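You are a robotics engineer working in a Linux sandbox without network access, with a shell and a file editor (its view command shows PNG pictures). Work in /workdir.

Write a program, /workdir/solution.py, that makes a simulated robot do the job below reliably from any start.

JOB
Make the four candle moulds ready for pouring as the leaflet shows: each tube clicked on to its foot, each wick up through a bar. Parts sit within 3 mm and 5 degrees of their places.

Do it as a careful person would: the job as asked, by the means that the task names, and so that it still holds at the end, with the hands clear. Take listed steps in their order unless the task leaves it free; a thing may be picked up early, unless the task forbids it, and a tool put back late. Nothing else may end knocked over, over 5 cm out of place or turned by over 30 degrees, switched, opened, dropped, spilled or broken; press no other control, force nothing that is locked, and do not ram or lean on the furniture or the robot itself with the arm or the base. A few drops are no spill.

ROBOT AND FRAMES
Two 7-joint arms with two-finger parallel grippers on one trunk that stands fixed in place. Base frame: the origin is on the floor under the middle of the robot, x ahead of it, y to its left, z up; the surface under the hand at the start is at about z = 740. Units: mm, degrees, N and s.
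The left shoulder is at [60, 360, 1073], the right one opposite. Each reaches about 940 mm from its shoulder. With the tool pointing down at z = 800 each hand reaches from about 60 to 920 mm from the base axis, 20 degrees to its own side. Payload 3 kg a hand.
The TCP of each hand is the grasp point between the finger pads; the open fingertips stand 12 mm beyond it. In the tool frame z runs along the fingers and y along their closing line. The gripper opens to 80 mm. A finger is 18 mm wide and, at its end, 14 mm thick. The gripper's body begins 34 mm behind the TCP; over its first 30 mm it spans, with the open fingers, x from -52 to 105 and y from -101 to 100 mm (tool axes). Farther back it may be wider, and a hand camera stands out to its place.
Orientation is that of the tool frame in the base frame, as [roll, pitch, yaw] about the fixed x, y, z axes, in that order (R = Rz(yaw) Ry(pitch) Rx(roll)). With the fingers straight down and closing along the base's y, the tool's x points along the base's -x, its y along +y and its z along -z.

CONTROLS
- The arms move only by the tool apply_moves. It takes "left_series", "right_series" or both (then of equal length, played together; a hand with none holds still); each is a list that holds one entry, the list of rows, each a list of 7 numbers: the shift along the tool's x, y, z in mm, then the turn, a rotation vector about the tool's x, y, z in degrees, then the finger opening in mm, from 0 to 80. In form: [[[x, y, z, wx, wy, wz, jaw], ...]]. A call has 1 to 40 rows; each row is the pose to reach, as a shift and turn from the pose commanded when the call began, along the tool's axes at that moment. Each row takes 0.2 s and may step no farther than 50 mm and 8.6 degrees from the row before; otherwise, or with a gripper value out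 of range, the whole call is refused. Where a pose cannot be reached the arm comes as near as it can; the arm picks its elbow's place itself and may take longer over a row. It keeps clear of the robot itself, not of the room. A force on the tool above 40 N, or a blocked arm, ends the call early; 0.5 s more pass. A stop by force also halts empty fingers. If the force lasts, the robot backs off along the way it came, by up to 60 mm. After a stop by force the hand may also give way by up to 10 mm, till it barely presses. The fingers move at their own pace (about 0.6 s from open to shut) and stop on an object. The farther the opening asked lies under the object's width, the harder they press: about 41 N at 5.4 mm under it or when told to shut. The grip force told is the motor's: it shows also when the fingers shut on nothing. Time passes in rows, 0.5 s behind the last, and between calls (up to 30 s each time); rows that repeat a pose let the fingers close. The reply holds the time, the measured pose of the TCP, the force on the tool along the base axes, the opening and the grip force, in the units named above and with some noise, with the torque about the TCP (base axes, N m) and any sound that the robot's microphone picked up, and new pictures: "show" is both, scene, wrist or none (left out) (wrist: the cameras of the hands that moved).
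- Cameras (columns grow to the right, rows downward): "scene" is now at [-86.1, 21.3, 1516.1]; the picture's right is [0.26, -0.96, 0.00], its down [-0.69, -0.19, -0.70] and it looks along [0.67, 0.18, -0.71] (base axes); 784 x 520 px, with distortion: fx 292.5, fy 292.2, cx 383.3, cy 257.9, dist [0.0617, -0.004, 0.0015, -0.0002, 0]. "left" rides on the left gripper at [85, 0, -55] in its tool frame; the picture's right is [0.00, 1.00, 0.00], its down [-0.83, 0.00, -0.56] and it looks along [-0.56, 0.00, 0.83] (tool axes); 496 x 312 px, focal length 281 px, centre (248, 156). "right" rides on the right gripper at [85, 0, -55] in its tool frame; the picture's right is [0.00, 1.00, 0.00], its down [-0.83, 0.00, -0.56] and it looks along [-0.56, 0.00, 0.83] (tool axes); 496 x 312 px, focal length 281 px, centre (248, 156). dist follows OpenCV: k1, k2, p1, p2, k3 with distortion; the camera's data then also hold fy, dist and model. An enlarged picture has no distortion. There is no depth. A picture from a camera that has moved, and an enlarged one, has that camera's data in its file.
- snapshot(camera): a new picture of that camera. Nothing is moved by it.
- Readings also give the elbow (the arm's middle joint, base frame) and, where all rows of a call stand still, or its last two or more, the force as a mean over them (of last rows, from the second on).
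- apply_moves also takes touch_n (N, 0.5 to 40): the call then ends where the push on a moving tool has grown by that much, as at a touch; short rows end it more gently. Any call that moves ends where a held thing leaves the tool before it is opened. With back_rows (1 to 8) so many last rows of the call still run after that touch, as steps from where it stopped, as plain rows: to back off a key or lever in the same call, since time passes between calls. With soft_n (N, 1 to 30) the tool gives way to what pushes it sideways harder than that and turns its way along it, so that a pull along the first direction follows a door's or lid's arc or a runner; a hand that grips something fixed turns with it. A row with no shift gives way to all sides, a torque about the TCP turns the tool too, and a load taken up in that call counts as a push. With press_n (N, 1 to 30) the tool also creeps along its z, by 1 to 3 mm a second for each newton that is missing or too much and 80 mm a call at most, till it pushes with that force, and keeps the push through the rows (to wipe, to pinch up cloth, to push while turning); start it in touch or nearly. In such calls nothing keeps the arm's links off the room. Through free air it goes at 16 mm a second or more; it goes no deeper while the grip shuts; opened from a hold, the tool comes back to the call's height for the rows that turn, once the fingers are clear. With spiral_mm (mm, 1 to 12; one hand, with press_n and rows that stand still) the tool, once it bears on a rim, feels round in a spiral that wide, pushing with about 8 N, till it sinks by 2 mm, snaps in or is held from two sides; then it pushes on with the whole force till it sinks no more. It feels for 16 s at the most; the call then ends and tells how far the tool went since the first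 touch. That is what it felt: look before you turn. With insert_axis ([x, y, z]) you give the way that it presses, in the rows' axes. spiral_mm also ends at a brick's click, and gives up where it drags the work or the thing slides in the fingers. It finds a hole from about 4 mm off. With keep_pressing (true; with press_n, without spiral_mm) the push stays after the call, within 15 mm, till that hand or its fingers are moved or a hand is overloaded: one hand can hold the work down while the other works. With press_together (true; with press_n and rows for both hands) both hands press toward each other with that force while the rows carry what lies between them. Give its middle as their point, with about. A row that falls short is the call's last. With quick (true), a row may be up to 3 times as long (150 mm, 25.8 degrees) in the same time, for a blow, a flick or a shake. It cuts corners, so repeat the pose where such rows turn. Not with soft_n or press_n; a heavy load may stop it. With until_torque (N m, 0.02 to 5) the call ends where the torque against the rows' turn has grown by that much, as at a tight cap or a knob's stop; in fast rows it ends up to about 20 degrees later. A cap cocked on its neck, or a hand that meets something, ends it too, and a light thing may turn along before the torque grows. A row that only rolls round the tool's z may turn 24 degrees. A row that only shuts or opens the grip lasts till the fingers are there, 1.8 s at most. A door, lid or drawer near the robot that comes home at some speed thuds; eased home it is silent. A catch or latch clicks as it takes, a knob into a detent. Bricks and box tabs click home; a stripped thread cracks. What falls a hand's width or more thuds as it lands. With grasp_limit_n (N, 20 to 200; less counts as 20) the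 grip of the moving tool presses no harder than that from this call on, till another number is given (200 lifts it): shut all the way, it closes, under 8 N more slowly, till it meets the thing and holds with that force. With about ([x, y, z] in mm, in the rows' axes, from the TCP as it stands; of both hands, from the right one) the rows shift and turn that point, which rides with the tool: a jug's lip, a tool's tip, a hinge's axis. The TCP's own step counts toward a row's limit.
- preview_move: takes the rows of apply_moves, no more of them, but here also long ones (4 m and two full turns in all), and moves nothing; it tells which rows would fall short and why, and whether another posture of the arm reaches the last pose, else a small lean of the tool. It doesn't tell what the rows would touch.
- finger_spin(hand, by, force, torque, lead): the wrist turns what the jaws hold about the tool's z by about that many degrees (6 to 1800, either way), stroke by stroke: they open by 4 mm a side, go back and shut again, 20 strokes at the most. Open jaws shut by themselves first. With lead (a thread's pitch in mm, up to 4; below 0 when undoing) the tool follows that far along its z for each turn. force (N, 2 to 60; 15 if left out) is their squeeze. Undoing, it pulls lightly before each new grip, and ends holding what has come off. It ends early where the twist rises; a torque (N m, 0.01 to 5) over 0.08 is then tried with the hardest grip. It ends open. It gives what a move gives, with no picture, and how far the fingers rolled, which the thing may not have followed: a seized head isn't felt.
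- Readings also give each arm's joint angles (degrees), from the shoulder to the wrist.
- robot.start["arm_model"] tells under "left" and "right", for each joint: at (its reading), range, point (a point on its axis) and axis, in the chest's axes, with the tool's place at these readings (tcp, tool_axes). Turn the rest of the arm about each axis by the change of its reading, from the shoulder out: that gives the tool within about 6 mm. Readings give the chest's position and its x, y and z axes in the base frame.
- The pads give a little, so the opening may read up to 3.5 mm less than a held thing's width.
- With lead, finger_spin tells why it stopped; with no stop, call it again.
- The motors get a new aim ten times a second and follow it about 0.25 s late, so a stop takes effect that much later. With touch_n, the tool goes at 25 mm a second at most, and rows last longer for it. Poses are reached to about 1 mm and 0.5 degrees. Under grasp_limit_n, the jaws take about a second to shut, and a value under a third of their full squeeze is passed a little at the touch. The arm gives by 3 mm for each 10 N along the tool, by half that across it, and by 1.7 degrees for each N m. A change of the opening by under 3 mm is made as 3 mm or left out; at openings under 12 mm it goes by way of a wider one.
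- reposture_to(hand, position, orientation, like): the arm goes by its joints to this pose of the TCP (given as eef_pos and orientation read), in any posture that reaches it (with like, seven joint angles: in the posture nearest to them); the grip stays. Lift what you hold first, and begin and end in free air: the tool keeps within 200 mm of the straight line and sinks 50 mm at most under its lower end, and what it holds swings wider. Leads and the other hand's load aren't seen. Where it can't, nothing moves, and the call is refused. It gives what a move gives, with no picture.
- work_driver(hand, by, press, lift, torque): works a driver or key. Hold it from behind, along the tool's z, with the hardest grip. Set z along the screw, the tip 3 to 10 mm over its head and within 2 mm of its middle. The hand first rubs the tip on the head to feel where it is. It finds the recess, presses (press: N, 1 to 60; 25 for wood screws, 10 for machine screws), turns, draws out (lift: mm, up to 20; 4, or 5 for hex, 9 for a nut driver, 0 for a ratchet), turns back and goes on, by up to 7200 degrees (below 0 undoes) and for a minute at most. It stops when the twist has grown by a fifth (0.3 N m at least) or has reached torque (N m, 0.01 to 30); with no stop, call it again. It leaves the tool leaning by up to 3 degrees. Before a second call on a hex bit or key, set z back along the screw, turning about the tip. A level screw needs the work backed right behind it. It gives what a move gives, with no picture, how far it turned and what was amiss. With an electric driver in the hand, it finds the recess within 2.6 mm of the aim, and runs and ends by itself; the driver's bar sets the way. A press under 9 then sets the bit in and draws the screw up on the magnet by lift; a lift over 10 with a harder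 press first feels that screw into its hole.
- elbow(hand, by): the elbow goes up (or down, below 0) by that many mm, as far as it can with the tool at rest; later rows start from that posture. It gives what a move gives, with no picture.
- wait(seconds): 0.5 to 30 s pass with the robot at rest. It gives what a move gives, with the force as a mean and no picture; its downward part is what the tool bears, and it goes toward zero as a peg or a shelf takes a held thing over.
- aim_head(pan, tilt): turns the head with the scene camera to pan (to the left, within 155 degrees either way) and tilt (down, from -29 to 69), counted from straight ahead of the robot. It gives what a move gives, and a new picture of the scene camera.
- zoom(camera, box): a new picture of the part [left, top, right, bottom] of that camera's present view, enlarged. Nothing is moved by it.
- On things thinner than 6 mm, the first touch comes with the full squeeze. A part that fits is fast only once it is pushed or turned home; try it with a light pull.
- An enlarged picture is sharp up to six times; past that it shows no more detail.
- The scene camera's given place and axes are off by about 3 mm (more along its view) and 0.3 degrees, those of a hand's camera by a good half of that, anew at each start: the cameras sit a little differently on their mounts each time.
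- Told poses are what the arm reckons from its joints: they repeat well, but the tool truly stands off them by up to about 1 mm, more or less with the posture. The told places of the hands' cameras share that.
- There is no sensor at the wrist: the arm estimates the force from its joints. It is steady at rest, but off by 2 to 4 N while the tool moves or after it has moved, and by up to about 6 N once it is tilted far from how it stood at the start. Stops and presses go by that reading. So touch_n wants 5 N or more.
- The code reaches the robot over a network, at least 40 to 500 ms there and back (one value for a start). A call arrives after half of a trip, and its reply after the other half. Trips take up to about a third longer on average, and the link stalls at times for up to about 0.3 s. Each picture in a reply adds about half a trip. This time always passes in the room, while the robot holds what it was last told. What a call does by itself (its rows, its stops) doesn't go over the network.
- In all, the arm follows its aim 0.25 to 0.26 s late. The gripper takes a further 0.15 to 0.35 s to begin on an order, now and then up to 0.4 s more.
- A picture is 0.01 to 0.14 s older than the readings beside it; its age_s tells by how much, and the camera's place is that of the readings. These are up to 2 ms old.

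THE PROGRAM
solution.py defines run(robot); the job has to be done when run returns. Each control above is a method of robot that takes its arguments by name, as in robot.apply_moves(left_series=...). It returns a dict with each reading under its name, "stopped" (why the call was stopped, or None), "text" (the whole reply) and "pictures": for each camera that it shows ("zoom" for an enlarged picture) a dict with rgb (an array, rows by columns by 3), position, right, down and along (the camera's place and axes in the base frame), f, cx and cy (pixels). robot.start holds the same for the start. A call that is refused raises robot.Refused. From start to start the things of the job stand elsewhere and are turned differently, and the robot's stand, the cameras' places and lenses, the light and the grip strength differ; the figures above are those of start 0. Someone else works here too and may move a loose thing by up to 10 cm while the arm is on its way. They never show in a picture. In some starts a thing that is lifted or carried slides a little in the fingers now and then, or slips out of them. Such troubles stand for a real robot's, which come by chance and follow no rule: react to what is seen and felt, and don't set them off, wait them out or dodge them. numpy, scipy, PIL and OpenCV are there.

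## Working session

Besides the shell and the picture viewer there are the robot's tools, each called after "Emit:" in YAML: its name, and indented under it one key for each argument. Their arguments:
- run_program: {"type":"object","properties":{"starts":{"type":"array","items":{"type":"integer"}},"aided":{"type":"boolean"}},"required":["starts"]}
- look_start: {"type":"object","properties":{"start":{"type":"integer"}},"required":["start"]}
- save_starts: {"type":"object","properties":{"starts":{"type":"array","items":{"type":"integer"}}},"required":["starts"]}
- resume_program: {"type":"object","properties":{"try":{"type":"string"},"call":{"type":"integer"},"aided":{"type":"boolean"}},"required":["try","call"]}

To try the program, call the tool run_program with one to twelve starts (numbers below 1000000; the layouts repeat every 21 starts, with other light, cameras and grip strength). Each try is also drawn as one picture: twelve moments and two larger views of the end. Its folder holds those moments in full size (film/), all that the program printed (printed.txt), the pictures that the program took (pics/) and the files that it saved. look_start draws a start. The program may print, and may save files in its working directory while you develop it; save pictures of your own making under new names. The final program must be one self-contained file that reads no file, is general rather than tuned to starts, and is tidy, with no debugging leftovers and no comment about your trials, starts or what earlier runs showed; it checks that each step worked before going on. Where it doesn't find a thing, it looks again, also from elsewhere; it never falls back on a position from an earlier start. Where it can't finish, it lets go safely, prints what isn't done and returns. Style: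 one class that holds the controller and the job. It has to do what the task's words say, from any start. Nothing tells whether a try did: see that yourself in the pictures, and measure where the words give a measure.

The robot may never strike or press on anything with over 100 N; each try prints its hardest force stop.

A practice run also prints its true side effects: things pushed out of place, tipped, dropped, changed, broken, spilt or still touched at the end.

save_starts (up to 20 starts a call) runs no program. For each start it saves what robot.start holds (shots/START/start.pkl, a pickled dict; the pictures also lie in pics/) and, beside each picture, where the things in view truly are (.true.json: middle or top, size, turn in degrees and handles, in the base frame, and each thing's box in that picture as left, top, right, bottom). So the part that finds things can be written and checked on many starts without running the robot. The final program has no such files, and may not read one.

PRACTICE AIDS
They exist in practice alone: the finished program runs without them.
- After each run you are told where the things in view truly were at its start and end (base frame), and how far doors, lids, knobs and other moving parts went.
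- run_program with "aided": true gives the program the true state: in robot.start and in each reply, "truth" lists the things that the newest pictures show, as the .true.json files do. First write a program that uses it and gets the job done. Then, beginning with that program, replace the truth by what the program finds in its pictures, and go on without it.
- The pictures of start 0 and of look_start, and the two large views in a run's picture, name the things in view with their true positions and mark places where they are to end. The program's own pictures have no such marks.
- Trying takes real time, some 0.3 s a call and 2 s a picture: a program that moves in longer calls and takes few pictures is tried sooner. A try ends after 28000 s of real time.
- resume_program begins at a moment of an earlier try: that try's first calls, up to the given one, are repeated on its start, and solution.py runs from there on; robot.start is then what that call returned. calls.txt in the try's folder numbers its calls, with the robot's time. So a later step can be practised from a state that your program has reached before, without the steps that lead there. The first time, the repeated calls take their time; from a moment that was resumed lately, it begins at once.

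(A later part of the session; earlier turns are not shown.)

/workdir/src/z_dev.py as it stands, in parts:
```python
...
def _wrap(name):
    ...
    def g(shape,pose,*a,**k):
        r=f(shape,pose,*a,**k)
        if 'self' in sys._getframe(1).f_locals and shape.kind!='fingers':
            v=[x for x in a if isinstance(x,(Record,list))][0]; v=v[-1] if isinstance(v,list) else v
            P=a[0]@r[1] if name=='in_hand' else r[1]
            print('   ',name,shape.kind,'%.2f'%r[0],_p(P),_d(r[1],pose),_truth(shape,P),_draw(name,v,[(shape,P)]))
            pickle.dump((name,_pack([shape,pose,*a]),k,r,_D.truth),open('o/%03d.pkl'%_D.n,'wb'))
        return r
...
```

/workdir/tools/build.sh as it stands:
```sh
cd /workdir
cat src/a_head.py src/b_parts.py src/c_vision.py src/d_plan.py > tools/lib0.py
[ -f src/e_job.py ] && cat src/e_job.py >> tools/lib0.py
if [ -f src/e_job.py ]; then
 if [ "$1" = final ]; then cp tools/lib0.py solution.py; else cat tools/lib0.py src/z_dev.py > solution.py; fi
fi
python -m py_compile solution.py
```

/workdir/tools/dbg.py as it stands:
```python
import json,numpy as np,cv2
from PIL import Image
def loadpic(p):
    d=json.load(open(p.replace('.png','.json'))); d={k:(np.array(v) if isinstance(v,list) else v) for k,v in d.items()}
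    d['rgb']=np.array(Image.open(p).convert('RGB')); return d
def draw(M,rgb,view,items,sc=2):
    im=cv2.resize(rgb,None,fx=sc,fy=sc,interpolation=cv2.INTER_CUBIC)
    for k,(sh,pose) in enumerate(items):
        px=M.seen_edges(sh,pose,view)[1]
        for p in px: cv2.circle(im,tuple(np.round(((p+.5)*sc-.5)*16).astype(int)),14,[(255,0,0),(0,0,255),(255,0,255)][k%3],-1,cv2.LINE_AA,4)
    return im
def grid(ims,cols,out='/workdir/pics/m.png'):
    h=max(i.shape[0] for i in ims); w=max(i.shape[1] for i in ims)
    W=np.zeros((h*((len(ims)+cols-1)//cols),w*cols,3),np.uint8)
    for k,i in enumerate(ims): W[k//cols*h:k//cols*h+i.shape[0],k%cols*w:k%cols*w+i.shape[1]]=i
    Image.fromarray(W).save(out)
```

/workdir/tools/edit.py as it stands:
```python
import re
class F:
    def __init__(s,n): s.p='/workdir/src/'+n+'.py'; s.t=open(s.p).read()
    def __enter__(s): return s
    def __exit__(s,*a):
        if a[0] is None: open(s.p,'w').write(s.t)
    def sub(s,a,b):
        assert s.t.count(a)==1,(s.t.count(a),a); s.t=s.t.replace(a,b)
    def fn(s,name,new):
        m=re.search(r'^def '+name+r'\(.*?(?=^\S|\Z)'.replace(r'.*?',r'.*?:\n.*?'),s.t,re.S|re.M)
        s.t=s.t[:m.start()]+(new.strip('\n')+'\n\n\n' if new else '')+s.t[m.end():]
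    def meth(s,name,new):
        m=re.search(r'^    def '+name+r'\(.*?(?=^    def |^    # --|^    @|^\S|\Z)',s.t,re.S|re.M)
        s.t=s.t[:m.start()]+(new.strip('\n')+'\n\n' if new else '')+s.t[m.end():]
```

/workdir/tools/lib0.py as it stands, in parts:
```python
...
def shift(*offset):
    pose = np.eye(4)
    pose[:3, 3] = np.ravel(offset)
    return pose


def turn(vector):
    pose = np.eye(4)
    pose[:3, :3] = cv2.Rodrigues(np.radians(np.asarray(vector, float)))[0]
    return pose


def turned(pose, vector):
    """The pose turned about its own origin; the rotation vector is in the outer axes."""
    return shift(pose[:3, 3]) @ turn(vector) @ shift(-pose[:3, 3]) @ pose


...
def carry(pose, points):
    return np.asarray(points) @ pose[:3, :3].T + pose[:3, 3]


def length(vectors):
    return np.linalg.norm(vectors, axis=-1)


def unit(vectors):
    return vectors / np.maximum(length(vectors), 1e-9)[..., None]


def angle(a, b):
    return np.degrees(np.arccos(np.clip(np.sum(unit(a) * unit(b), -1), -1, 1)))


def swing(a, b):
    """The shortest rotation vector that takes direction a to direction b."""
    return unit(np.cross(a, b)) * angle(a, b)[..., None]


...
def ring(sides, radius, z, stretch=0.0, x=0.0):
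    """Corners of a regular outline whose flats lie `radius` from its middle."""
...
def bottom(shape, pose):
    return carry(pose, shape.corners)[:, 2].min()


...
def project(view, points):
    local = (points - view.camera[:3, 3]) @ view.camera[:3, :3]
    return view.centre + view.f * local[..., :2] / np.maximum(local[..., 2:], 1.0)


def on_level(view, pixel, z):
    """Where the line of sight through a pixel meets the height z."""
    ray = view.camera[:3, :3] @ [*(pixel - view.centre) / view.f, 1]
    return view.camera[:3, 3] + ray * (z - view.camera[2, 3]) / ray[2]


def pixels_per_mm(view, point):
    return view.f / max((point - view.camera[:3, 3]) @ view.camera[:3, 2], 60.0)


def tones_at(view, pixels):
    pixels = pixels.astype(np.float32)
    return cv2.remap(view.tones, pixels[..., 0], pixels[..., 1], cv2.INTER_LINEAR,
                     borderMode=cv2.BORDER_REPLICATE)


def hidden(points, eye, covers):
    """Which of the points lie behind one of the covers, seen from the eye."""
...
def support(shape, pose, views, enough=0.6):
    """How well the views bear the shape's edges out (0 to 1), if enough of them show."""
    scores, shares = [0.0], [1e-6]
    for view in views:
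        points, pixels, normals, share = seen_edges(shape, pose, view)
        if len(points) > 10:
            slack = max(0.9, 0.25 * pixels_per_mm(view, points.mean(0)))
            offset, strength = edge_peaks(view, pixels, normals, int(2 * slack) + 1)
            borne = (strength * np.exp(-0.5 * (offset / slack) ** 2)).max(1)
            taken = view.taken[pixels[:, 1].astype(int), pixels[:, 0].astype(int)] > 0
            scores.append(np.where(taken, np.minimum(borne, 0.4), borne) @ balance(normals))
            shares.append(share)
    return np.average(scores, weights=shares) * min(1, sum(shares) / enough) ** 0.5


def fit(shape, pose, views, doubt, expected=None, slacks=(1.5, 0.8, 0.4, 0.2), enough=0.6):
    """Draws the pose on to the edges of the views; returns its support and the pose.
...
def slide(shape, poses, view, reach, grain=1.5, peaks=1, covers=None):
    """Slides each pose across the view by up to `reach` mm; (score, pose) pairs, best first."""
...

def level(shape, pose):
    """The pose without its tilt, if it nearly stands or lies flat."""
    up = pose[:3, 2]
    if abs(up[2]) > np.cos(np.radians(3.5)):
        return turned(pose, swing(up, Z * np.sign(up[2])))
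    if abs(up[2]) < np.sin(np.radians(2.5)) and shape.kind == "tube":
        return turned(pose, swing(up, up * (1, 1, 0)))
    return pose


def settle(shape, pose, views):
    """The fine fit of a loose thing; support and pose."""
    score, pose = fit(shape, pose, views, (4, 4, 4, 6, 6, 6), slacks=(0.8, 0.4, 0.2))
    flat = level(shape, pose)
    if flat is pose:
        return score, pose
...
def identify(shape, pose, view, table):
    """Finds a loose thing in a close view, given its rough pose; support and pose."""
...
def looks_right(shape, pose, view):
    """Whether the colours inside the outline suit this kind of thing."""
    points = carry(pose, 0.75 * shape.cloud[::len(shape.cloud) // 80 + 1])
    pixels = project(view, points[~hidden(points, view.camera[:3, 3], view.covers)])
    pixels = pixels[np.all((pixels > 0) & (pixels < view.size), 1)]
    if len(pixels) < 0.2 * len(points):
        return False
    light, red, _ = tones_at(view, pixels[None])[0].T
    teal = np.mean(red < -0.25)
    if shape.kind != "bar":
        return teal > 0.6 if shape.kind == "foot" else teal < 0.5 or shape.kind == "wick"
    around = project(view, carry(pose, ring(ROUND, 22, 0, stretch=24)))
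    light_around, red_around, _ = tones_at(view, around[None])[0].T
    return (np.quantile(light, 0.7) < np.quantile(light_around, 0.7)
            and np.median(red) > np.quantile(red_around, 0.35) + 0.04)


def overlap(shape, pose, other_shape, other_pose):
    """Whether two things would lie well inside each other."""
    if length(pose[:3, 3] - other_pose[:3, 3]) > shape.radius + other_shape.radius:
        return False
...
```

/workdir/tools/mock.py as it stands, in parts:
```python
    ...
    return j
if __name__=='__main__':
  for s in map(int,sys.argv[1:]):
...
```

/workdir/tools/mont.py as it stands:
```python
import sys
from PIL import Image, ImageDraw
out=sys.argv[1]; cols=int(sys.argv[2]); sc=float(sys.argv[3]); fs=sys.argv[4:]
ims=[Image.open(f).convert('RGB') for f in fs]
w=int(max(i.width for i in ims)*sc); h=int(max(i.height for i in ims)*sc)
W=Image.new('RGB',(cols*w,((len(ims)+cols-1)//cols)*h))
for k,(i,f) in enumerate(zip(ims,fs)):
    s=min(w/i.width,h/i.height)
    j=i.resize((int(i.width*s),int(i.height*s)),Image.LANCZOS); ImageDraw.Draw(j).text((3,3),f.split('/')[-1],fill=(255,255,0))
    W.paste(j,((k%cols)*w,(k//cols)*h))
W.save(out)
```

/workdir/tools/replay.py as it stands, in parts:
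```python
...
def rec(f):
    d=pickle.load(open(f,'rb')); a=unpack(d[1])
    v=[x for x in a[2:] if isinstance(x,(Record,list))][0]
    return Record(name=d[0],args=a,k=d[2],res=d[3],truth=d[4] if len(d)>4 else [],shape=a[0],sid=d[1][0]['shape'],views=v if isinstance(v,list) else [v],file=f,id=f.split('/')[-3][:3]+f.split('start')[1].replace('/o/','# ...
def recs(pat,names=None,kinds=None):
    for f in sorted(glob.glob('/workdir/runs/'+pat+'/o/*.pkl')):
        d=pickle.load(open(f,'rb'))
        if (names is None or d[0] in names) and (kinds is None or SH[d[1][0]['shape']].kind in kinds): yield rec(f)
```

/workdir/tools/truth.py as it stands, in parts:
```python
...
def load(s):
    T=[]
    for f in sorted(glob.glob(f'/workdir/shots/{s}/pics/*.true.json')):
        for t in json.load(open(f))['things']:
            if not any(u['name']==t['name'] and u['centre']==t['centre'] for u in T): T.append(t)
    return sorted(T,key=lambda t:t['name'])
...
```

```bash
cd /workdir && W=190 tools/sec 5 'wick of the wide' | head -12; W=190 tools/sec 5 'bar of the sq' | head -14; W=260 tools/sec 5 'bar of the slim' | head -24
```

```text
== wick of the wide mould t188 call 134 cpu25
 plan left cost8.9 RELAY w74 pick [864 158 756 20 14 -186] place [401 -1 756 20 0 1] 2.4s
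 identify bar 0.78 [863.5 158.5 743.4] t0.0 y67.6 d[-1.7 0.6 -2.6] r[0.6 -0.4 1] E[0.5 0.5 -1.6] y-113 t0 #041
 plan left cost10.3 RELAY w74 pick [863 159 756 20 11 -185] place [401 -1 756 20 0 1] 2.4s
 settle bar 0.74 [863.8 158.5 746] t0.0 y67.6 d[0.3 -0.1 0.5] r[0 0 0] E[0.8 0.5 1] y-113 t0 #042
 c142 l 10 T12} at [863.7 158.4 756.5] d[0.8 -0.5 0.2] r[-0.1 0 -0.2] F [-1.4 1.6 0.7] gap 79.7 
 c143 l 2 at [863.7 158.4 756.3] d[0 0 -0.2] r[0 0 0] F [-1.3 1.8 0.9] gap 73.1 
 in_hand bar 0.95 [399.6 -0.5 769.9] t0.8 y-134.9 d[-0.2 -0.1 0.4] r[-0.1 -0.7 0.1] E[0.6 0.5 -0.1] y45 t0 #043
 c150 l 12 T7} at [399.9 -0.7 755.9] d[-0.3 -0.6 6.6] r[-0.1 -0.1 -0.4] F [-0.8 -0.5 1.0] gap 73.1 part z745.2 TOUCH 
 height -0.3
 c151 l 2 at [399.8 0.3 756] d[-0.1 1 0.1] r[0 0 0] F [-0.6 -1.0 0.9] gap 79.9 
 plan left cost0.1 direct w3 pick [711 365 840 -9 -1 12] place [771 8 869 -10 0 -4] 0.5s
== bar of the square mould t812 call 504 cpu93
 plan right cost6.0 RELAY w74 pick [651 -293 763 -1 0 -78] place [520 -1 755 -10 7 -67] 3.1s
 identify bar 0.78 [652.2 -295.3 752.7] t0.0 y-7.2 d[0.8 -0.9 -1] r[9.5 -0.8 -0.6] E[0.2 0.7 -0.3] y173 t0 #137
 plan right cost2.8 RELAY w18 pick [652 -295 761 0 0 13] place [520 0 754 0 0 38] 3.0s
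 settle bar 0.54 [651.4 -296.1 754.3] t4.0 y-7.8 d[-0.8 -0.8 1.6] r[-3.8 -1 -0.7] E[-0.6 -0.1 1.3] y173 t0 #138
 plan right cost2.8 RELAY w18 pick [651 -296 763 -4 -2 20] place [520 0 754 0 0 38] 3.1s
 settle bar 0.57 [651.5 -296.2 754.4] t4.0 y-7.7 d[0 -0.1 0.2] r[-0.1 -0.1 0] E[-0.5 -0.2 1.4] y173 t0 #139
 c518 r 9 T12} at [651.3 -295.6 763.2] d[0 0 0] r[-0.4 0 0] F [0.2 -1.9 2.5] gap 30.0 
 c519 r 2 at [651.3 -295.6 763.1] d[0 0 -0.1] r[0 0 0] F [0.5 -1.9 2.2] gap 17.6 
 in_hand bar 0.84 [519.3 0.6 769.7] t0.4 y0.1 d[-0.3 -0.1 1] r[-0.1 0.5 -0.1] E[0.3 -0.4 -0.3] y-180 t3 #140
 c526 r 11 T7} at [520.8 0.8 754.8] d[1.2 0.6 6.6] r[0 0.2 0.1] F [0.7 -0.7 2.2] gap 17.6 part z745.1 TOUCH 
 height -0.3
 c527 r 2 at [519.7 0.8 754.9] d[-1.1 0 0.1] r[0 0 0] F [1.3 -0.4 2.6] gap 23.7 
 plan left cost0.3 direct w18 pick [521 1 754 0 0 38] place [771 174 870 0 0 -75] 0.8s
== bar of the slim mould t995 call 621 cpu125
 stock c630 #172 bar[694 370 753]t4
 plan left cost0.5 direct w18 pick [694 370 762 4 -1 -76] place [770 254 884 0 0 -81] 0.5s
 identify bar 0.37 [689.8 376.4 751.4] t86.8 y-78.0 d[-3.8 6.4 -1.9] r[17.6 -86.7 -4.1] E[-79.2 203.4 -109.6] y-90 t0 #173
 stock c640 #174 bar[671 515 753]t2
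 plan left cost0.5 direct w18 pick [671 516 762 2 1 83] place [770 254 884 0 0 -81] 0.5s
 identify bar 0.59 [675.4 494 761.5] t8.3 y-80.3 d[4.8 -21.4 8.1] r[9.3 4.4 -0.3] E[-93.6 321 -99.5] y-90 t0 #175
 plan left cost0.6 direct w18 pick [676 493 770 8 -3 -83] place [770 254 884 0 0 -81] 0.4s
 settle bar 0.36 [675.5 493.8 761.2] t9.5 y-80.4 d[0 -0.1 -0.4] r[1.1 0.4 0] E[-93.5 320.8 -99.8] y-90 t0 #176
 identify bar 0.48 [676.5 491.5 766] t10.2 y-80.8 d[1.1 -2.5 4.4] r[-1.1 3.9 0] E[-92.5 318.5 -95] y-90 t0 #177
 plan left cost0.6 direct w18 pick [678 491 775 10 -2 -84] place [770 254 884 0 0 -81] 0.4s
 identify bar 0.51 [673.3 503.3 755.5] t9.7 y-79.7 d[-3.3 11.8 -10.5] r[-8.9 1.1 1.2] E[-95.7 330.3 -105.5] y-90 t0 #178
 plan left cost2.6 direct w18 pick [675 504 767 10 0 86] place [770 254 886 0 0 -81] 0.5s
 settle bar 0.24 [672.9 503.1 753.1] t10.5 y-79.2 d[-0.3 -0.2 -2.4] r[-2.9 -0.6 0.6] E[-96.1 330.1 -107.9] y-90 t0 #179
 identify bar 0.36 [691.1 500.1 766.4] t20.1 y-78.3 d[17.8 -3.2 10.9] r[23 -7.4 -0.5] E[-77.9 327.1 -94.6] y-90 t0 #180
 stock c660 #181 
!!! c621 bar of the slim mould: it is not where it was seen
 at c660 None []
 stock c665 #182 
 stock c671 #183 
```

```bash
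cd /workdir && W=190 tools/sec 5 'bar of the sq' | sed -n 15,22p; python tools/mont.py pics/m.png 2 0.9 runs/016_start5/o/{141,142,175,138}.jpg
```

```text
 identify bar 0.59 [519.1 2.1 755.3] t12.0 y0.0 d[-2 1.4 9.6] r[-2 11.6 0.2] E[-0.9 1.1 10.3] y-180 t0 #141
 plan left cost0.4 direct w18 pick [521 2 764 12 3 28] place [771 174 870 0 0 -75] 0.8s
 settle bar 0.54 [521.2 1.8 750.3] t9.5 y0.1 d[2.1 -0.3 -4.9] r[-1.5 -3 0.3] E[1.2 0.8 5.3] y-180 t0 #142
 plan left cost0.3 direct w18 pick [523 2 760 10 4 27] place [771 174 870 0 0 -75] 0.8s
 settle bar 0.61 [526 1.2 739.4] t0.0 y0.6 d[4.8 -0.6 -12.2] r[3.6 -8.8 0.3] E[6 0.2 -5.6] y-180 t0 #143
 plan left cost0.3 direct w18 pick [526 1 754 0 0 38] place [771 174 870 0 0 -75] 0.8s
 settle bar 0.58 [525.5 1.4 740.8] t0.0 y0.7 d[-0.5 0.3 -4.7] r[0 0 0] E[5.5 0.4 -4.2] y-180 t0 #144
 plan left cost0.3 direct w18 pick [526 1 754 0 0 38] place [771 174 870 0 0 -75] 0.8s
```

View /workdir/pics/m.png

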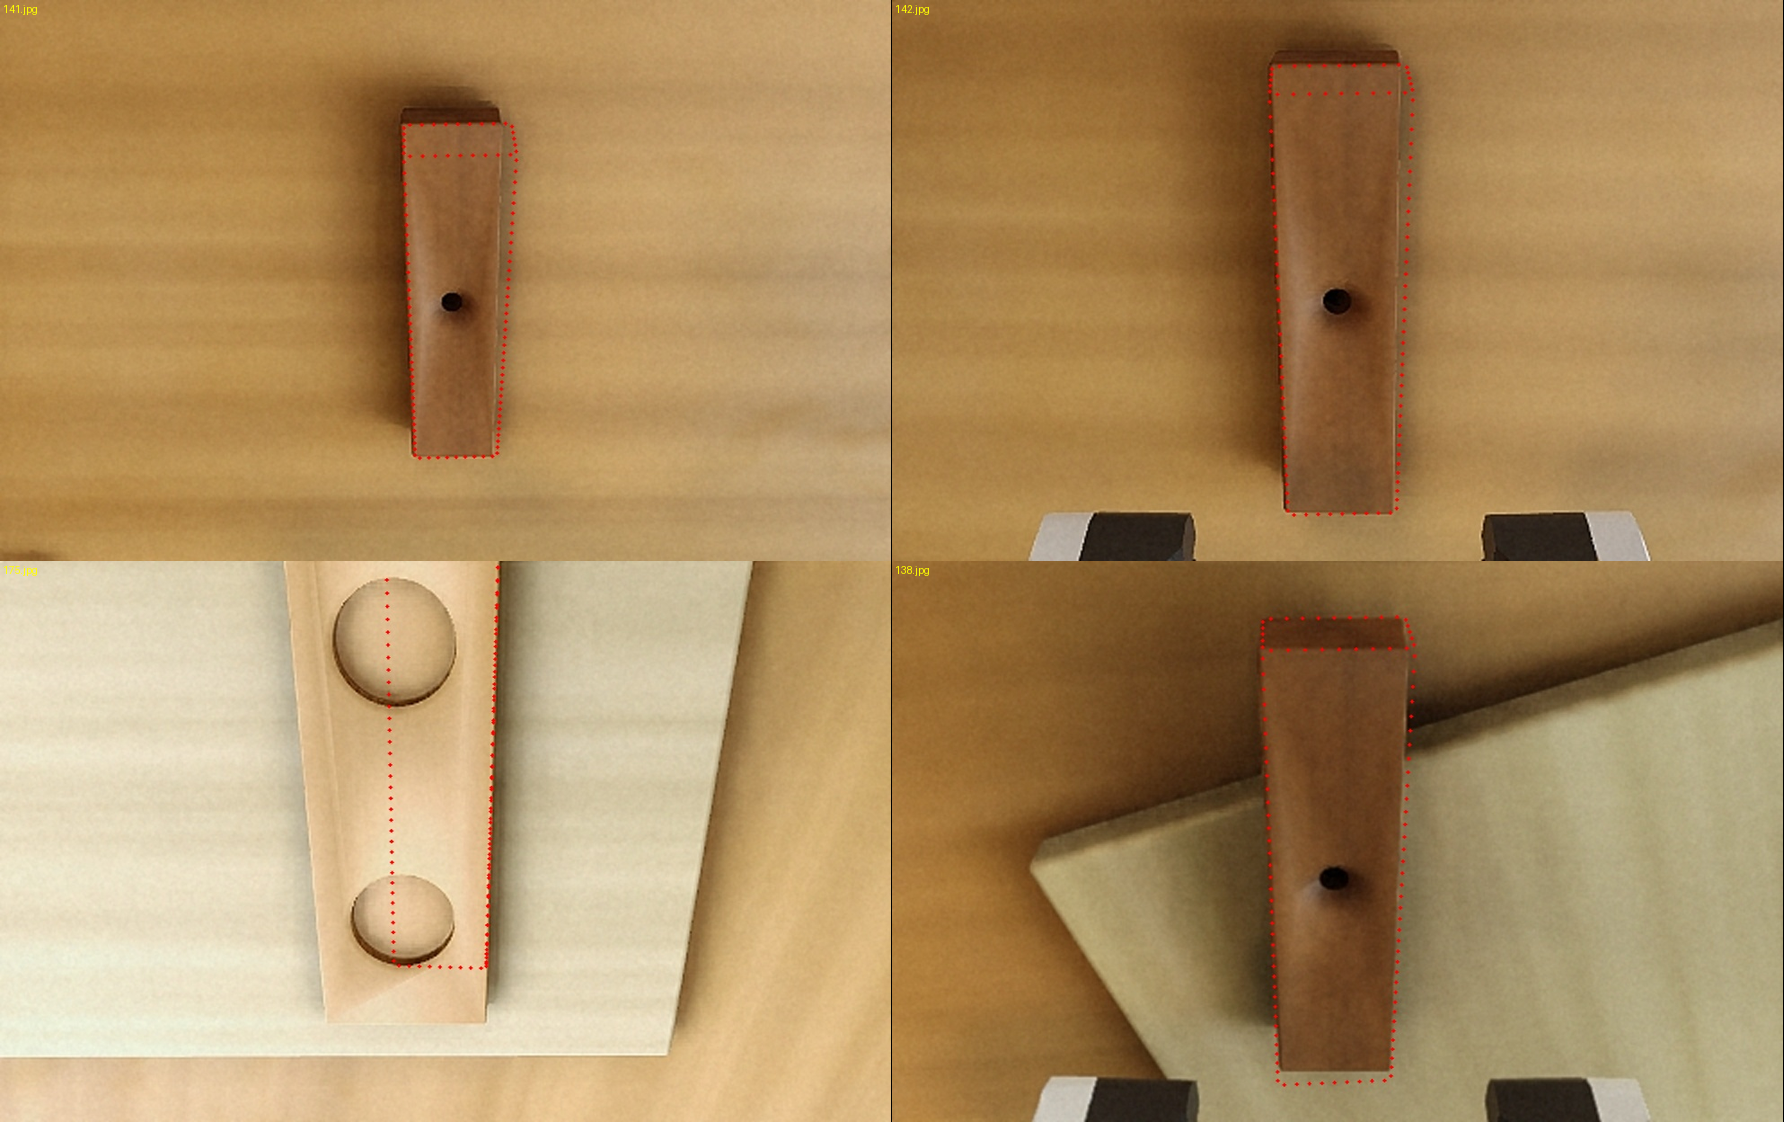

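```bash
cd /workdir/tools && cat > t1.py <<'E'
from replay import *
r=rec('/workdir/runs/016_start5/o/141.pkl'); v=r.views[0]
print([t for t in r.truth if 'bar' in t['name']])
P=r.args[1]; print(P, looks_right(r.shape,P,v))
for sl in ((2.5,1.5,.8,.4),(1,.7,.4),(.4,.2)):
    s,p=fit(r.shape,P,[v],(6,6,6,10,10,10),slacks=sl); print(s,p[:3,3],angle(p[:3,2],Z),looks_right(r.shape,p,v))
r2=rec('/workdir/runs/016_start5/o/138.pkl')
grid([draw(M,v.rgb,v,[(r.shape,P)],2),draw(M,v.rgb,v,[(r.shape,p)],2)]+[draw(M,w.rgb,w,[(r.shape,r2.args[1])],2) for w in r2.views],2)
E
python t1.py; cat dbg.py | grep -A8 'def grid'
```

```text
[{'name': 'wick bar', 'centre': [769.0, 93.0, 851.0], 'size': [74.0, 18.0, 10.0], 'yaw': 90.0, 'tilt': 0, 'foot_top_z': [846.0, 856.0]}, {'name': 'wick bar', 'centre': [520.0, 1.0, 745.0], 'size': [74.0, 18.0, 10.0], 'yaw': -180.0, 'tilt': 0, 'foot_top_z': [740.0, 750.0]}, {'name': 'wick bar', 'centre': [768.0, 8.0, 841.0], 'size': [74.0, 18.0, 10.0], 'yaw': 90.0, 'tilt': 0, 'foot_top_z': [836.0, 846.0]}, {'name': 'wick bar', 'centre': [755.0, -342.0, 750.0], 'size': [74.0, 18.0, 10.0], 'yaw': 60.0, 'tilt': 8, 'foot_top_z': [740.0, 760.0]}]
[[  1.    -0.     0.   521.12]
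 [  0.     1.     0.     0.62]
 [ -0.    -0.     1.   745.64]
 [  0.     0.     0.     1.  ]] True
0.6135560626018007 [522.58   1.11 742.01] 2.5501781032339967 True
0.6253811696221517 [522.38   1.07 742.44] 2.850866623379731 True
0.6646850509868094 [520.76   0.8  746.16] 2.2089543136692367 True
def grid(ims,cols,out='/workdir/pics/m.png'):
    h=max(i.shape[0] for i in ims); w=max(i.shape[1] for i in ims)
    W=np.zeros((h*((len(ims)+cols-1)//cols),w*cols,3),np.uint8)
    for k,i in enumerate(ims): W[k//cols*h:k//cols*h+i.shape[0],k%cols*w:k%cols*w+i.shape[1]]=i
    Image.fromarray(W).save(out)
```

View /workdir/pics/m.png

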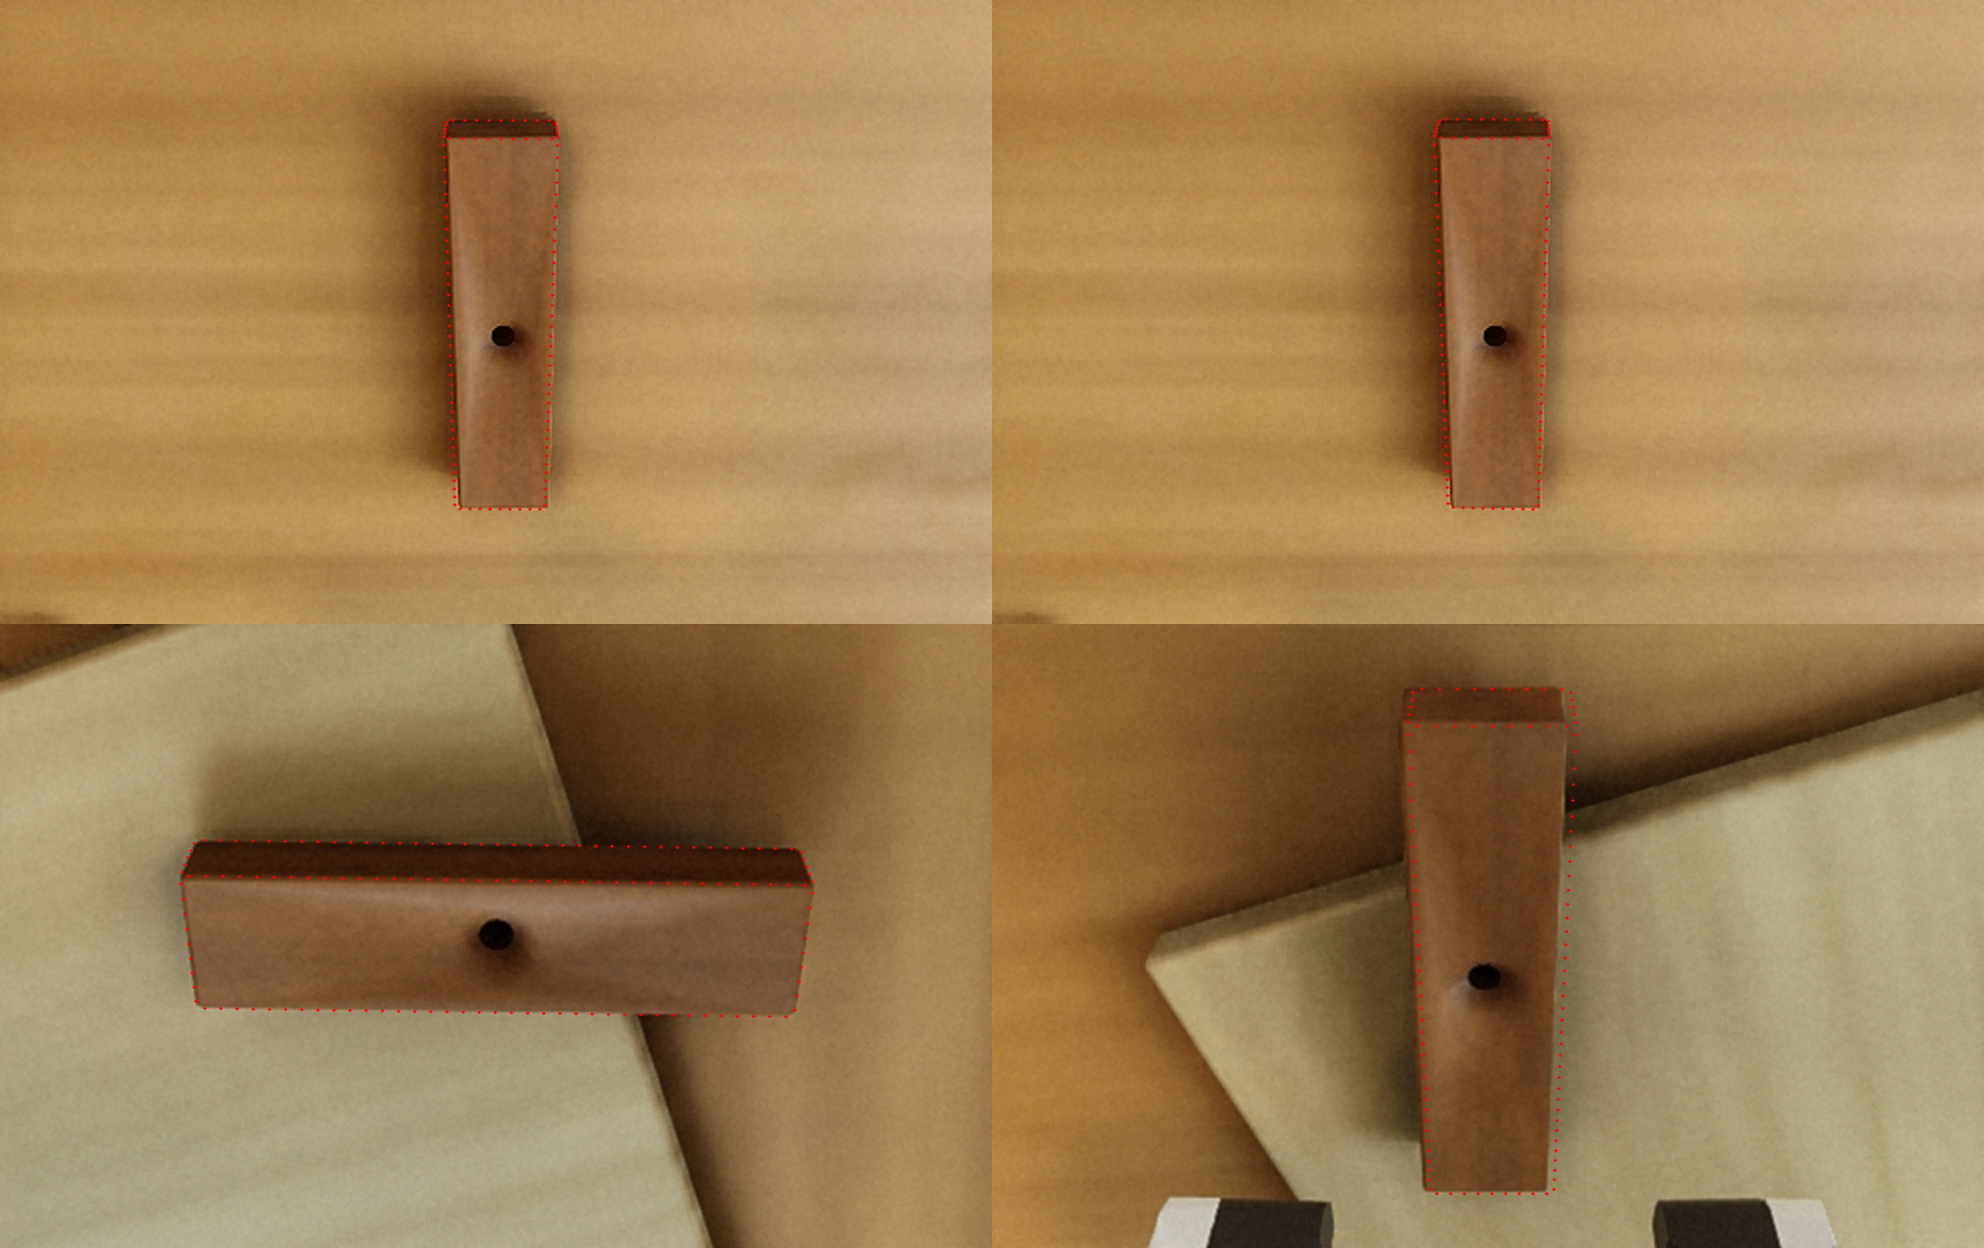

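```bash
cd /workdir/tools && cat > acc2.py <<'E'
from replay import *
from multiprocessing import Pool
def true(r,P):
    c=[t for t in r.truth if t['name'].split()[-1]==r.shape.kind]
    t=min(c,key=lambda t:length(t['centre']-P[:3,3])) if c else None
    return t if t and length(t['centre']-P[:3,3])<25 else None
def err(P,t):
    a=angle(P[:3,2],Z); a=min(a,180-a); b=min(t['tilt'],180-t['tilt'])
    return np.r_[P[:3,3]-t['centre'],a-b]
def table(f):
    for l in open(f.split('/o/')[0]+'/log.txt'):
        if 'track base' in l: return float(l.split('[')[1].split(']')[0].split()[2])-12
def job(f):
    if pickle.load(open(f,'rb'))[0]!='identify': return
    r=rec(f); t=true(r,r.args[1]); T=table(f)
    if not r.truth: return
    t0=time.process_time(); s,P=M.identify(r.shape,r.args[1],r.views[0],T); dt=time.process_time()-t0
    if not t: return (r.id,r.shape.kind+'?',s,None,None,None,dt) if r.sid!=4 else None
    g=f[:-7]+'%03d.pkl'%(int(f[-7:-4])+1); s2=e2=None
    if os.path.exists(g):
        q=rec(g)
        if q.name=='settle' and true(q,P) and length(np.subtract(true(q,P)['centre'],t['centre']))<1.5:
            s2,P2=M.settle(r.shape,P,q.views,T) if M.settle.__code__.co_argcount>3 else M.settle(r.shape,P,q.views); e2=err(P2,t)
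    return r.id,r.shape.kind,s,err(P,t),s2,e2,dt
if __name__=='__main__':
    with Pool(2) as p: R=[x for x in p.map(job,sorted(sum([glob.glob('/workdir/runs/'+a+'/o/*.pkl') for a in sys.argv[1:]],[])),20) if x]
    for k in ('foot','wick','tube','bar'):
        A=[x for x in R if x[1]==k]; B=[x for x in A if x[4] is not None]
        print(k,len(A),'id %.2f/%.2f'%(np.median([x[2] for x in A]),min(x[2] for x in A)),np.sqrt(np.mean([x[3]**2 for x in A],0)),'settle %.2f/%.2f'%(np.median([x[4] for x in B]),min(x[4] for x in B)),np.sqrt(np.mean([x[5]**2 for x in B],0)),'%.1fs'%np.mean([x[6] for x in A]))
    np.set_printoptions(precision=1)
    for x in R:
        if x[3] is not None and (x[2]<.55 or abs(x[3]).max()>5 or x[4] is not None and (x[4]<.55 or abs(x[5][:3]).max()>2.1 or abs(x[5][3])>3.5)): print(' ',x[0],x[1],'%.2f'%x[2],x[3],x[4] and '%.2f'%x[4],x[5])
    print('false',[(x[0].strip(),x[1],round(float(x[2]),2)) for x in R if x[3] is None and x[2]>.42])
E
time python acc2.py '01[456]*'
```

```text
foot 49 id 0.82/0.22 [0.65 0.56 0.73 8.09] settle 0.78/0.57 [0.53 0.51 0.76 0.18] 0.2s
wick 40 id 0.72/0.67 [1.41 0.81 3.4  0.  ] settle 0.69/0.60 [0.86 0.63 1.35 0.  ] 0.3s
tube 54 id 0.81/0.69 [0.52 0.49 0.82 0.  ] settle 0.74/0.59 [0.54 0.45 0.88 0.  ] 0.2s
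bar 177 id 0.71/0.56 [1.01 0.9  2.78 1.85] settle 0.69/0.49 [0.99 1.05 2.2  3.  ] 0.2s
  014s18#054  wick 0.75 [ 1.3  0.4 -5.3  0. ] 0.73 [ 0.2  0.  -0.8  0. ]
  014s18#056  wick 0.72 [ 0.9  0.3 -2.3  0. ] 0.72 [ 0.9  0.3 -2.2  0. ]
  014s18#105  bar 0.71 [ 0.9  1.9 -3.3 -0.5] 0.50 [ 0.5 -1.1  1.   1.5]
  014s18#109  bar 0.84 [-0.8 -0.1  0.   0.7] 0.51 [-0.5 -0.6  0.5  0.5]
  014s18#120  bar 0.77 [-0.9 -0.4 -0.9  0. ] 0.60 [-0.4 -0.4 -2.3  0. ]
  014s18#129  bar 0.68 [-0.   4.2 -4.1  0. ] 0.60 [-0.5  1.9 -2.1  0. ]
  014s9#054  wick 0.73 [ 0.1  0.1 -1.   0. ] 0.69 [ 0.8  0.1 -2.5  0. ]
  014s9#196  bar 0.71 [ 0.1  0.5 -1.4  0. ] 0.64 [ 1.  -0.7 -4.6  0. ]
  014s9#206  bar 0.72 [-0.1  0.5 -1.3  0. ] 0.65 [ 0.8 -0.7 -4.   0. ]
  015s0#038  wick 0.71 [ 3.   1.6 -6.1  0. ] 0.66 [ 1.2  0.6 -2.3  0. ]
  015s0#048  wick 0.74 [ 2.2  0.7 -6.   0. ] 0.72 [ 0.  -0.3  0.1  0. ]
  015s0#092  bar 0.70 [-0.8  1.6 -2.6  0. ] 0.64 [-0.6  1.3 -2.3  0. ]
  015s0#106  bar 0.71 [ 0.3 -0.2 -1.8  0. ] 0.59 [ 2.1  0.8 -2.5  0. ]
  015s5#062  wick 0.73 [ 2.6  2.1 -4.2  0. ] 0.72 [ 2.1  1.8 -2.3  0. ]
  015s7#005  foot 0.22 [-2.  -0.6  1.  56.6] None None
  015s9#068  wick 0.77 [ 0.1  0.  -1.5  0. ] 0.71 [ 0.6  0.1 -2.9  0. ]
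  015s9#108  bar 0.71 [ 0.8 -0.7 -2.2  0. ] 0.71 [ 1.8 -2.1 -3.6  0. ]
  016s0#043  wick 0.70 [ 2.9  1.1 -5.4  0. ] 0.67 [-0.5 -0.2  0.6  0. ]
  016s0#052  wick 0.70 [ 1.4  0.4 -3.6  0. ] 0.66 [ 1.6  0.4 -3.4  0. ]
  016s0#123  bar 0.71 [ 2.9  0.5 -8.2  3.7] 0.66 [ 1.5  0.5 -3.4  0. ]
  016s15#039  wick 0.69 [ 0.5 -0.5 -2.7  0. ] 0.65 [ 0.7 -0.5 -2.7  0. ]
  016s16#091  tube 0.90 [ 0.8  0.4 -4.3  0. ] 0.90 [ 0.9  0.5 -4.4  0. ]
  016s16#138  bar 0.78 [ 0.9  4.2 -3.4  0. ] 0.69 [ 1.2  4.3 -3.7  0. ]
  016s16#141  bar 0.56 [-3.1  1.  13.  14.4] 0.50 [-1.3  0.6  8.  11.6]
  016s5#044  wick 0.71 [ 2.2  0.7 -1.2  0. ] 0.69 [ 2.3  0.8 -1.4  0. ]
  016s5#108  bar 0.74 [ 1.6  1.3 -2.4  0.5] 0.75 [ 1.5  1.2 -2.3  0.4]
  016s5#110  bar 0.87 [ 0.9 -2.4 -1.2  9.5] 0.59 [ 0.4 -2.2  1.  14.2]
  016s5#119  bar 0.77 [2.3 1.4 0.7 0. ] 0.81 [2.2 1.2 0.4 0. ]
  016s5#137  bar 0.78 [ 0.2  0.7 -0.3  0. ] 0.54 [-0.6 -0.1  1.3  4. ]
  016s5#141  bar 0.70 [ 1.3  0.6 -0.1  0. ] 0.65 [ 2.6  0.3 -3.7  4. ]
  016s5#149  bar 0.69 [ 3.4  0.2 -4.2  3.8] 0.58 [ 2.7  0.4 -3.7  0. ]
  016s5#154  bar 0.60 [ 5.4  0.6 -3.4  0. ] None None
  016s5#155  bar 0.61 [-2.2  1.1 13.7 14.2] 0.49 [ 0.7  0.9  6.4 10.3]
  016s5#157  bar 0.72 [ 2.9  0.  -5.5  0. ] None None
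false [('016s5#175', 'bar?', 0.44), ('016s5#177', 'bar?', 0.47), ('016s5#178', 'bar?', 0.52), ('016s5#190', 'bar?', 0.59), ('016s5#192', 'bar?', 0.44), ('016s5#209', 'bar?', 0.57), ('016s5#211', 'bar?', 0.53), ('016s5#212', 'bar?', 0.59), ('016s5#214', 'bar?', 0.52), ('016s5#215', 'bar?', 0.54), ('016s5#217', 'bar?', 0.92), ('016s5#218', 'bar?', 0.59), ('016s5#220', 'bar?', 0.68), ('016s5#221', 'bar?', 0.68), ('016s5#223', 'bar?', 0.89), ('016s5#224', 'bar?', 0.47), ('016s5#226', 'bar?', 0.88), ('016s5#227', 'bar?', 0.67), ('016s5#229', 'bar?', 0.91), ('016s5#232', 'bar?', 0.44), ('016s5#234', 'bar?', 0.57), ('016s5#235', 'bar?', 0.53), ('016s5#238', 'bar?', 0.68), ('016s5#239', 'bar?', 0.43), ('016s5#241', 'bar?', 0.66), ('016s5#243', 'bar?', 0.54), ('016s5#244', 'bar?', 0.5), ('016s5#247', 'bar?', 0.58), ('016s5#251', 'bar?', 0.44), ('016s5#253', 'bar?', 0.55), ('016s5#254', 'bar?', 0.58), ('016s5#256', 'bar?', 0.56)]
real	0m43.872s
user	1m22.624s
sys	0m1.670s
```

```bash
cd /workdir && python tools/mont.py pics/m.png 4 0.45 runs/016_start5/o/{190,209,217,220,223,229,238,241,253,110}.jpg runs/016_start16/o/{141,091}.jpg; tools/lg 5 | grep -E '#(190|209|217|220|238|253)$' | cut -c1-60
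```

```text
 identify bar 0.59 [720.1 113.6 766.7] tilt41.9 yaw89.9 d[5.
 identify bar 0.51 [292.4 -15.5 760.5] tilt11.6 yaw89.4 d[-1
 identify bar 0.92 [288.1 33.6 785] tilt0.0 yaw90.4 d[0.9 22
 identify bar 0.68 [285.4 26.8 805.9] tilt0.0 yaw90.3 d[-5.1
 identify bar 0.64 [295.8 140.6 766.7] tilt6.1 yaw90.6 d[1.7
 identify bar 0.62 [288.2 -13.3 763.4] tilt9.2 yaw91.0 d[-10
```

View /workdir/pics/m.png

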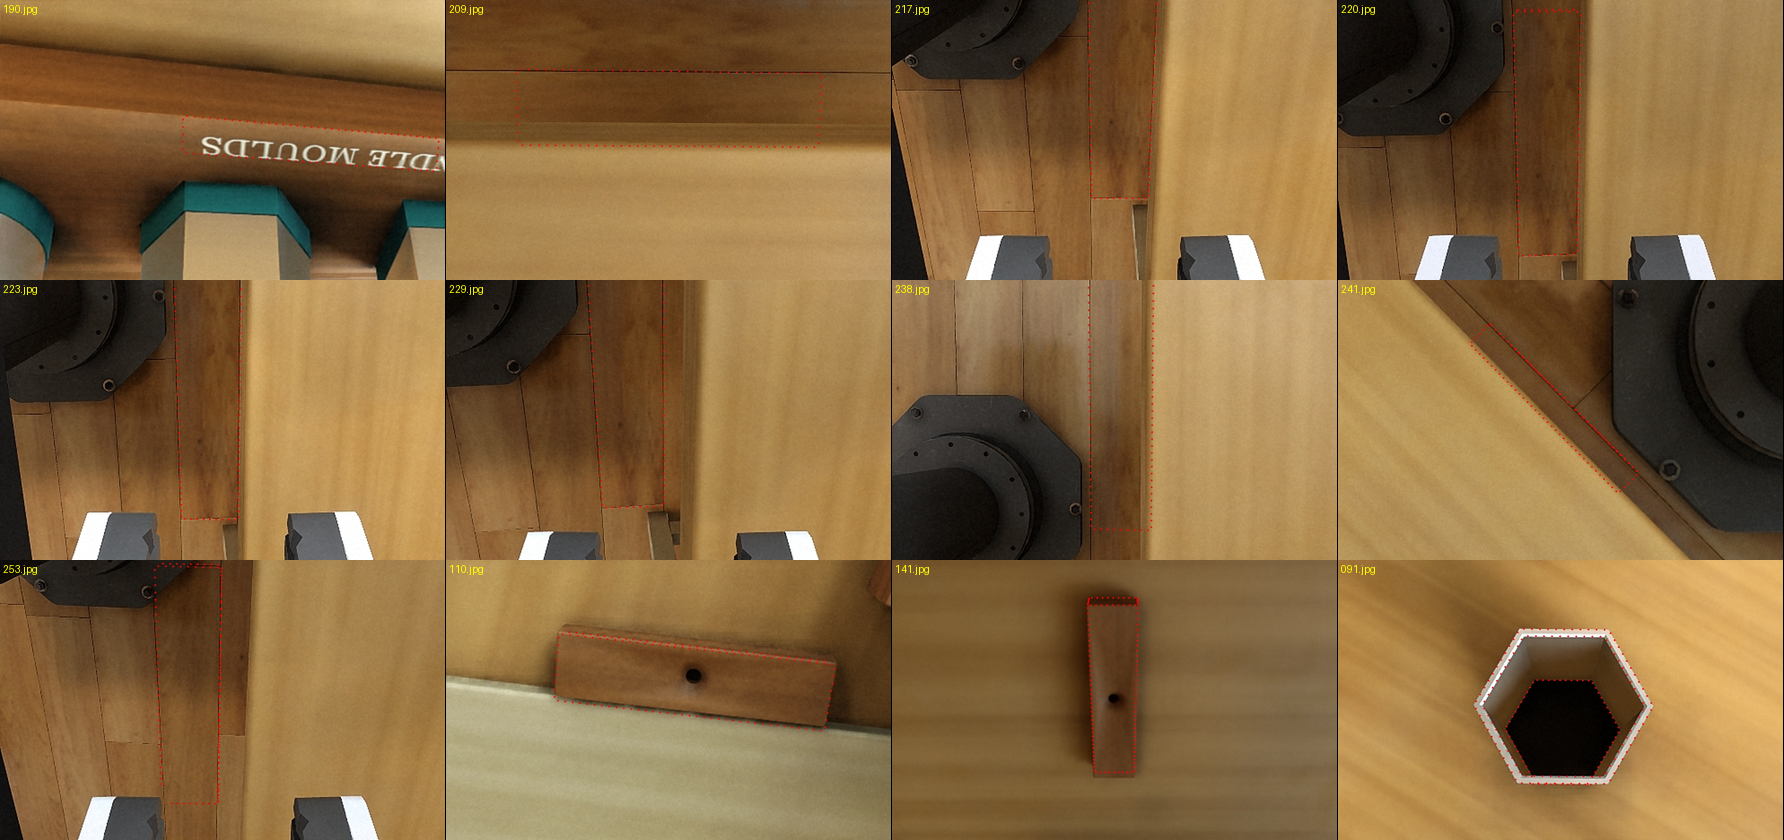

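```bash
cd /workdir/tools && python - <<'E'
from edit import F
with F('c_vision') as f:
    f.fn('level','''
def level(shape, pose):
    """The pose without its tilt, if it nearly stands or lies flat."""
    up = pose[:3, 2]
    if abs(up[2]) > np.cos(np.radians(5.5)):
        return turned(pose, swing(up, Z * np.sign(up[2])))
    if abs(up[2]) < np.sin(np.radians(2.5)) and shape.kind != "wick":
        return turned(pose, swing(up, up * (1, 1, 0)))
    return pose


def afloat(shape, pose, floors):
    """How far the thing would hang over the nearest of these heights."""
    return min(bottom(shape, pose) - floors, key=abs)
''')
    f.fn('settle','''
def settle(shape, pose, views, floors):
    """The fine fit of a loose thing that rests on one of the floors; support and pose."""
    score, pose = fit(shape, pose, views, (4, 4, 4, 6, 6, 6), slacks=(0.8, 0.4, 0.3))
    sight = unit(pose[:3, 3] - views[-1].camera[:3, 3])
    for resting, tilt in ((level(shape, pose), 0.01), (pose, 3)):
        gap = afloat(shape, resting, floors)
        if abs(gap) < 7:
            start = shift(sight * gap / max(-sight[2], 0.3)) @ resting
            borne, resting = fit(shape, start, views, (4, 4, 0.02, tilt, tilt, 6),
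                                 slacks=(0.8, 0.4, 0.3))
            if borne > score - 0.15:
                return borne, resting
    return score, pose
''')
    f.fn('identify','''
def identify(shape, pose, view, floors):
    """Finds a loose thing in a close view, given its rough pose; support and pose."""
    up = pose[:3, 2]
    flat = turned(pose, swing(up, Z * np.sign(up[2]))) if abs(up[2]) > 0.6 else pose
    plain = [turned(flat, Z * a) for a in range(-27, 28, 9)]
    tilted = [pose] + [turned(flat, twist) for twist in ring(6, 11, 0)]
    if shape.kind == "bar":
        tilted += [flat @ turn(X * a) for a in (-40, -25, 25, 40, 90)]
    best = 0.0, pose
    for reach, stances in product((30, 6), (plain, tilted)):
        pixel = project(view, best[1][:3, 3])
        guesses = [shift(on_level(view, pixel, floor + stance[2, 3] - bottom(shape, stance))
                         - stance[:3, 3]) @ stance for stance in stances for floor in floors]
        for (_, start), slacks in product(slide(shape, guesses, view, reach, 1.2)[:3],
                                          ((2.5, 1.5, 0.8, 0.4), (1, 0.7, 0.4))):
            score, found = fit(shape, start, [view], (6, 6, 2, 10, 10, 10), slacks=slacks)
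            score -= 0.04 * max(abs(afloat(shape, found, floors)) - 3, 0)
            if score > best[0] and looks_right(shape, found, view):
                best = score, found
    return settle(shape, best[1], [view], floors) if best[0] else best
''')
    f.sub('''    light_around, red_around, _ = tones_at(view, around[None])[0].T
''','''    light_around, red_around, _ = tones_at(view, around[None])[0].T
    middle, eye = pose[:3, 3], view.camera[:3, 3]
    if pixels_per_mm(view, middle) > 1.4 and abs(unit(eye - middle) @ pose[:3, 2]) > 0.6:
        spot = carry(pose, list(product(np.arange(-4, 4.1, 1.3), np.arange(-4, 4.1, 1.3), [0])))
        hole = tones_at(view, project(view, spot)[None])[0, :, 0]
        if np.median(light) - hole.min() < 0.3 and not hidden(spot, eye, view.covers).any():
            return False
''')
    f.sub('slack = max(0.9, 0.25 * pixels','slack = max(0.9, 0.33 * pixels')
t=open('acc2.py').read()
t=t.replace("T=table(f)\n","T=table(f)+np.array([0,8+3*(r.shape.kind=='wick')])\n")
open('acc2.py','w').write(t)
E
bash build.sh; python acc2.py '01[456]*'
```

```text
foot 49 id 0.84/0.25 [0.63 0.61 1.18 8.3 ] settle 0.81/0.60 [0.55 0.55 0.55 0.17] 0.2s
wick 40 id 0.72/0.66 [0.82 0.72 1.73 0.  ] settle 0.71/0.62 [0.53 0.52 0.48 0.  ] 0.3s
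tube 54 id 0.80/0.66 [0.69 0.54 0.74 0.2 ] settle 0.76/0.58 [0.68 0.5  0.8  0.19] 0.2s
bar 177 id 0.73/0.48 [0.83 1.03 1.94 1.45] settle 0.71/0.43 [1.08 0.91 2.3  2.53] 0.2s
  014s18#109  bar 0.83 [-0.9 -0.6  0.6  0.7] 0.53 [-0.4 -0.9  0.8  0.9]
  014s18#120  bar 0.78 [-1.2 -0.4 -0.2  0. ] 0.76 [-0.5 -0.6 -3.   3.4]
  014s18#129  bar 0.67 [ 1.9  9.  -7.6  2.2] 0.60 [-1.2 -0.4 -0.2  0. ]
  015s5#115  bar 0.78 [ 5.6 -0.6 -6.3  2.8] 0.72 [-0.9 -0.2  0.6  0. ]
  015s7#005  foot 0.25 [-1.6 -1.3  7.3 58.1] None None
  016s16#091  tube 0.96 [ 0.8  0.5 -4.1  0.3] 0.95 [ 0.8  0.5 -4.3  0.2]
  016s16#138  bar 0.70 [ 0.7  3.2 -0.2  0. ] 0.65 [ 0.8  3.1 -0.2  0. ]
  016s5#060  wick 0.69 [  3.8   3.3 -10.5   0. ] 0.73 [1.2 0.9 0.5 0. ]
  016s5#110  bar 0.89 [ 0.9 -2.3 -1.  10.2] 0.61 [-0.2 -1.8  3.3 14. ]
  016s5#119  bar 0.79 [2.2 1.2 0.5 0. ] 0.83 [2.2 1.2 0.4 0. ]
  016s5#137  bar 0.80 [0.2 0.4 0.4 0. ] 0.55 [-0.4  0.2  0.4  0. ]
  016s5#149  bar 0.48 [-5.2  1.4 17.2 13.6] 0.43 [-5.3  1.6 15.7 11.4]
false [('016s5#193', 'bar?', 0.51), ('016s5#212', 'bar?', 0.45), ('016s5#220', 'bar?', 0.43), ('016s5#221', 'bar?', 0.43), ('016s5#234', 'bar?', 0.49), ('016s5#241', 'bar?', 0.65), ('016s5#243', 'bar?', 0.51), ('016s5#244', 'bar?', 0.65), ('016s5#247', 'bar?', 0.57), ('016s5#253', 'bar?', 0.55), ('016s5#256', 'bar?', 0.57)]
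```

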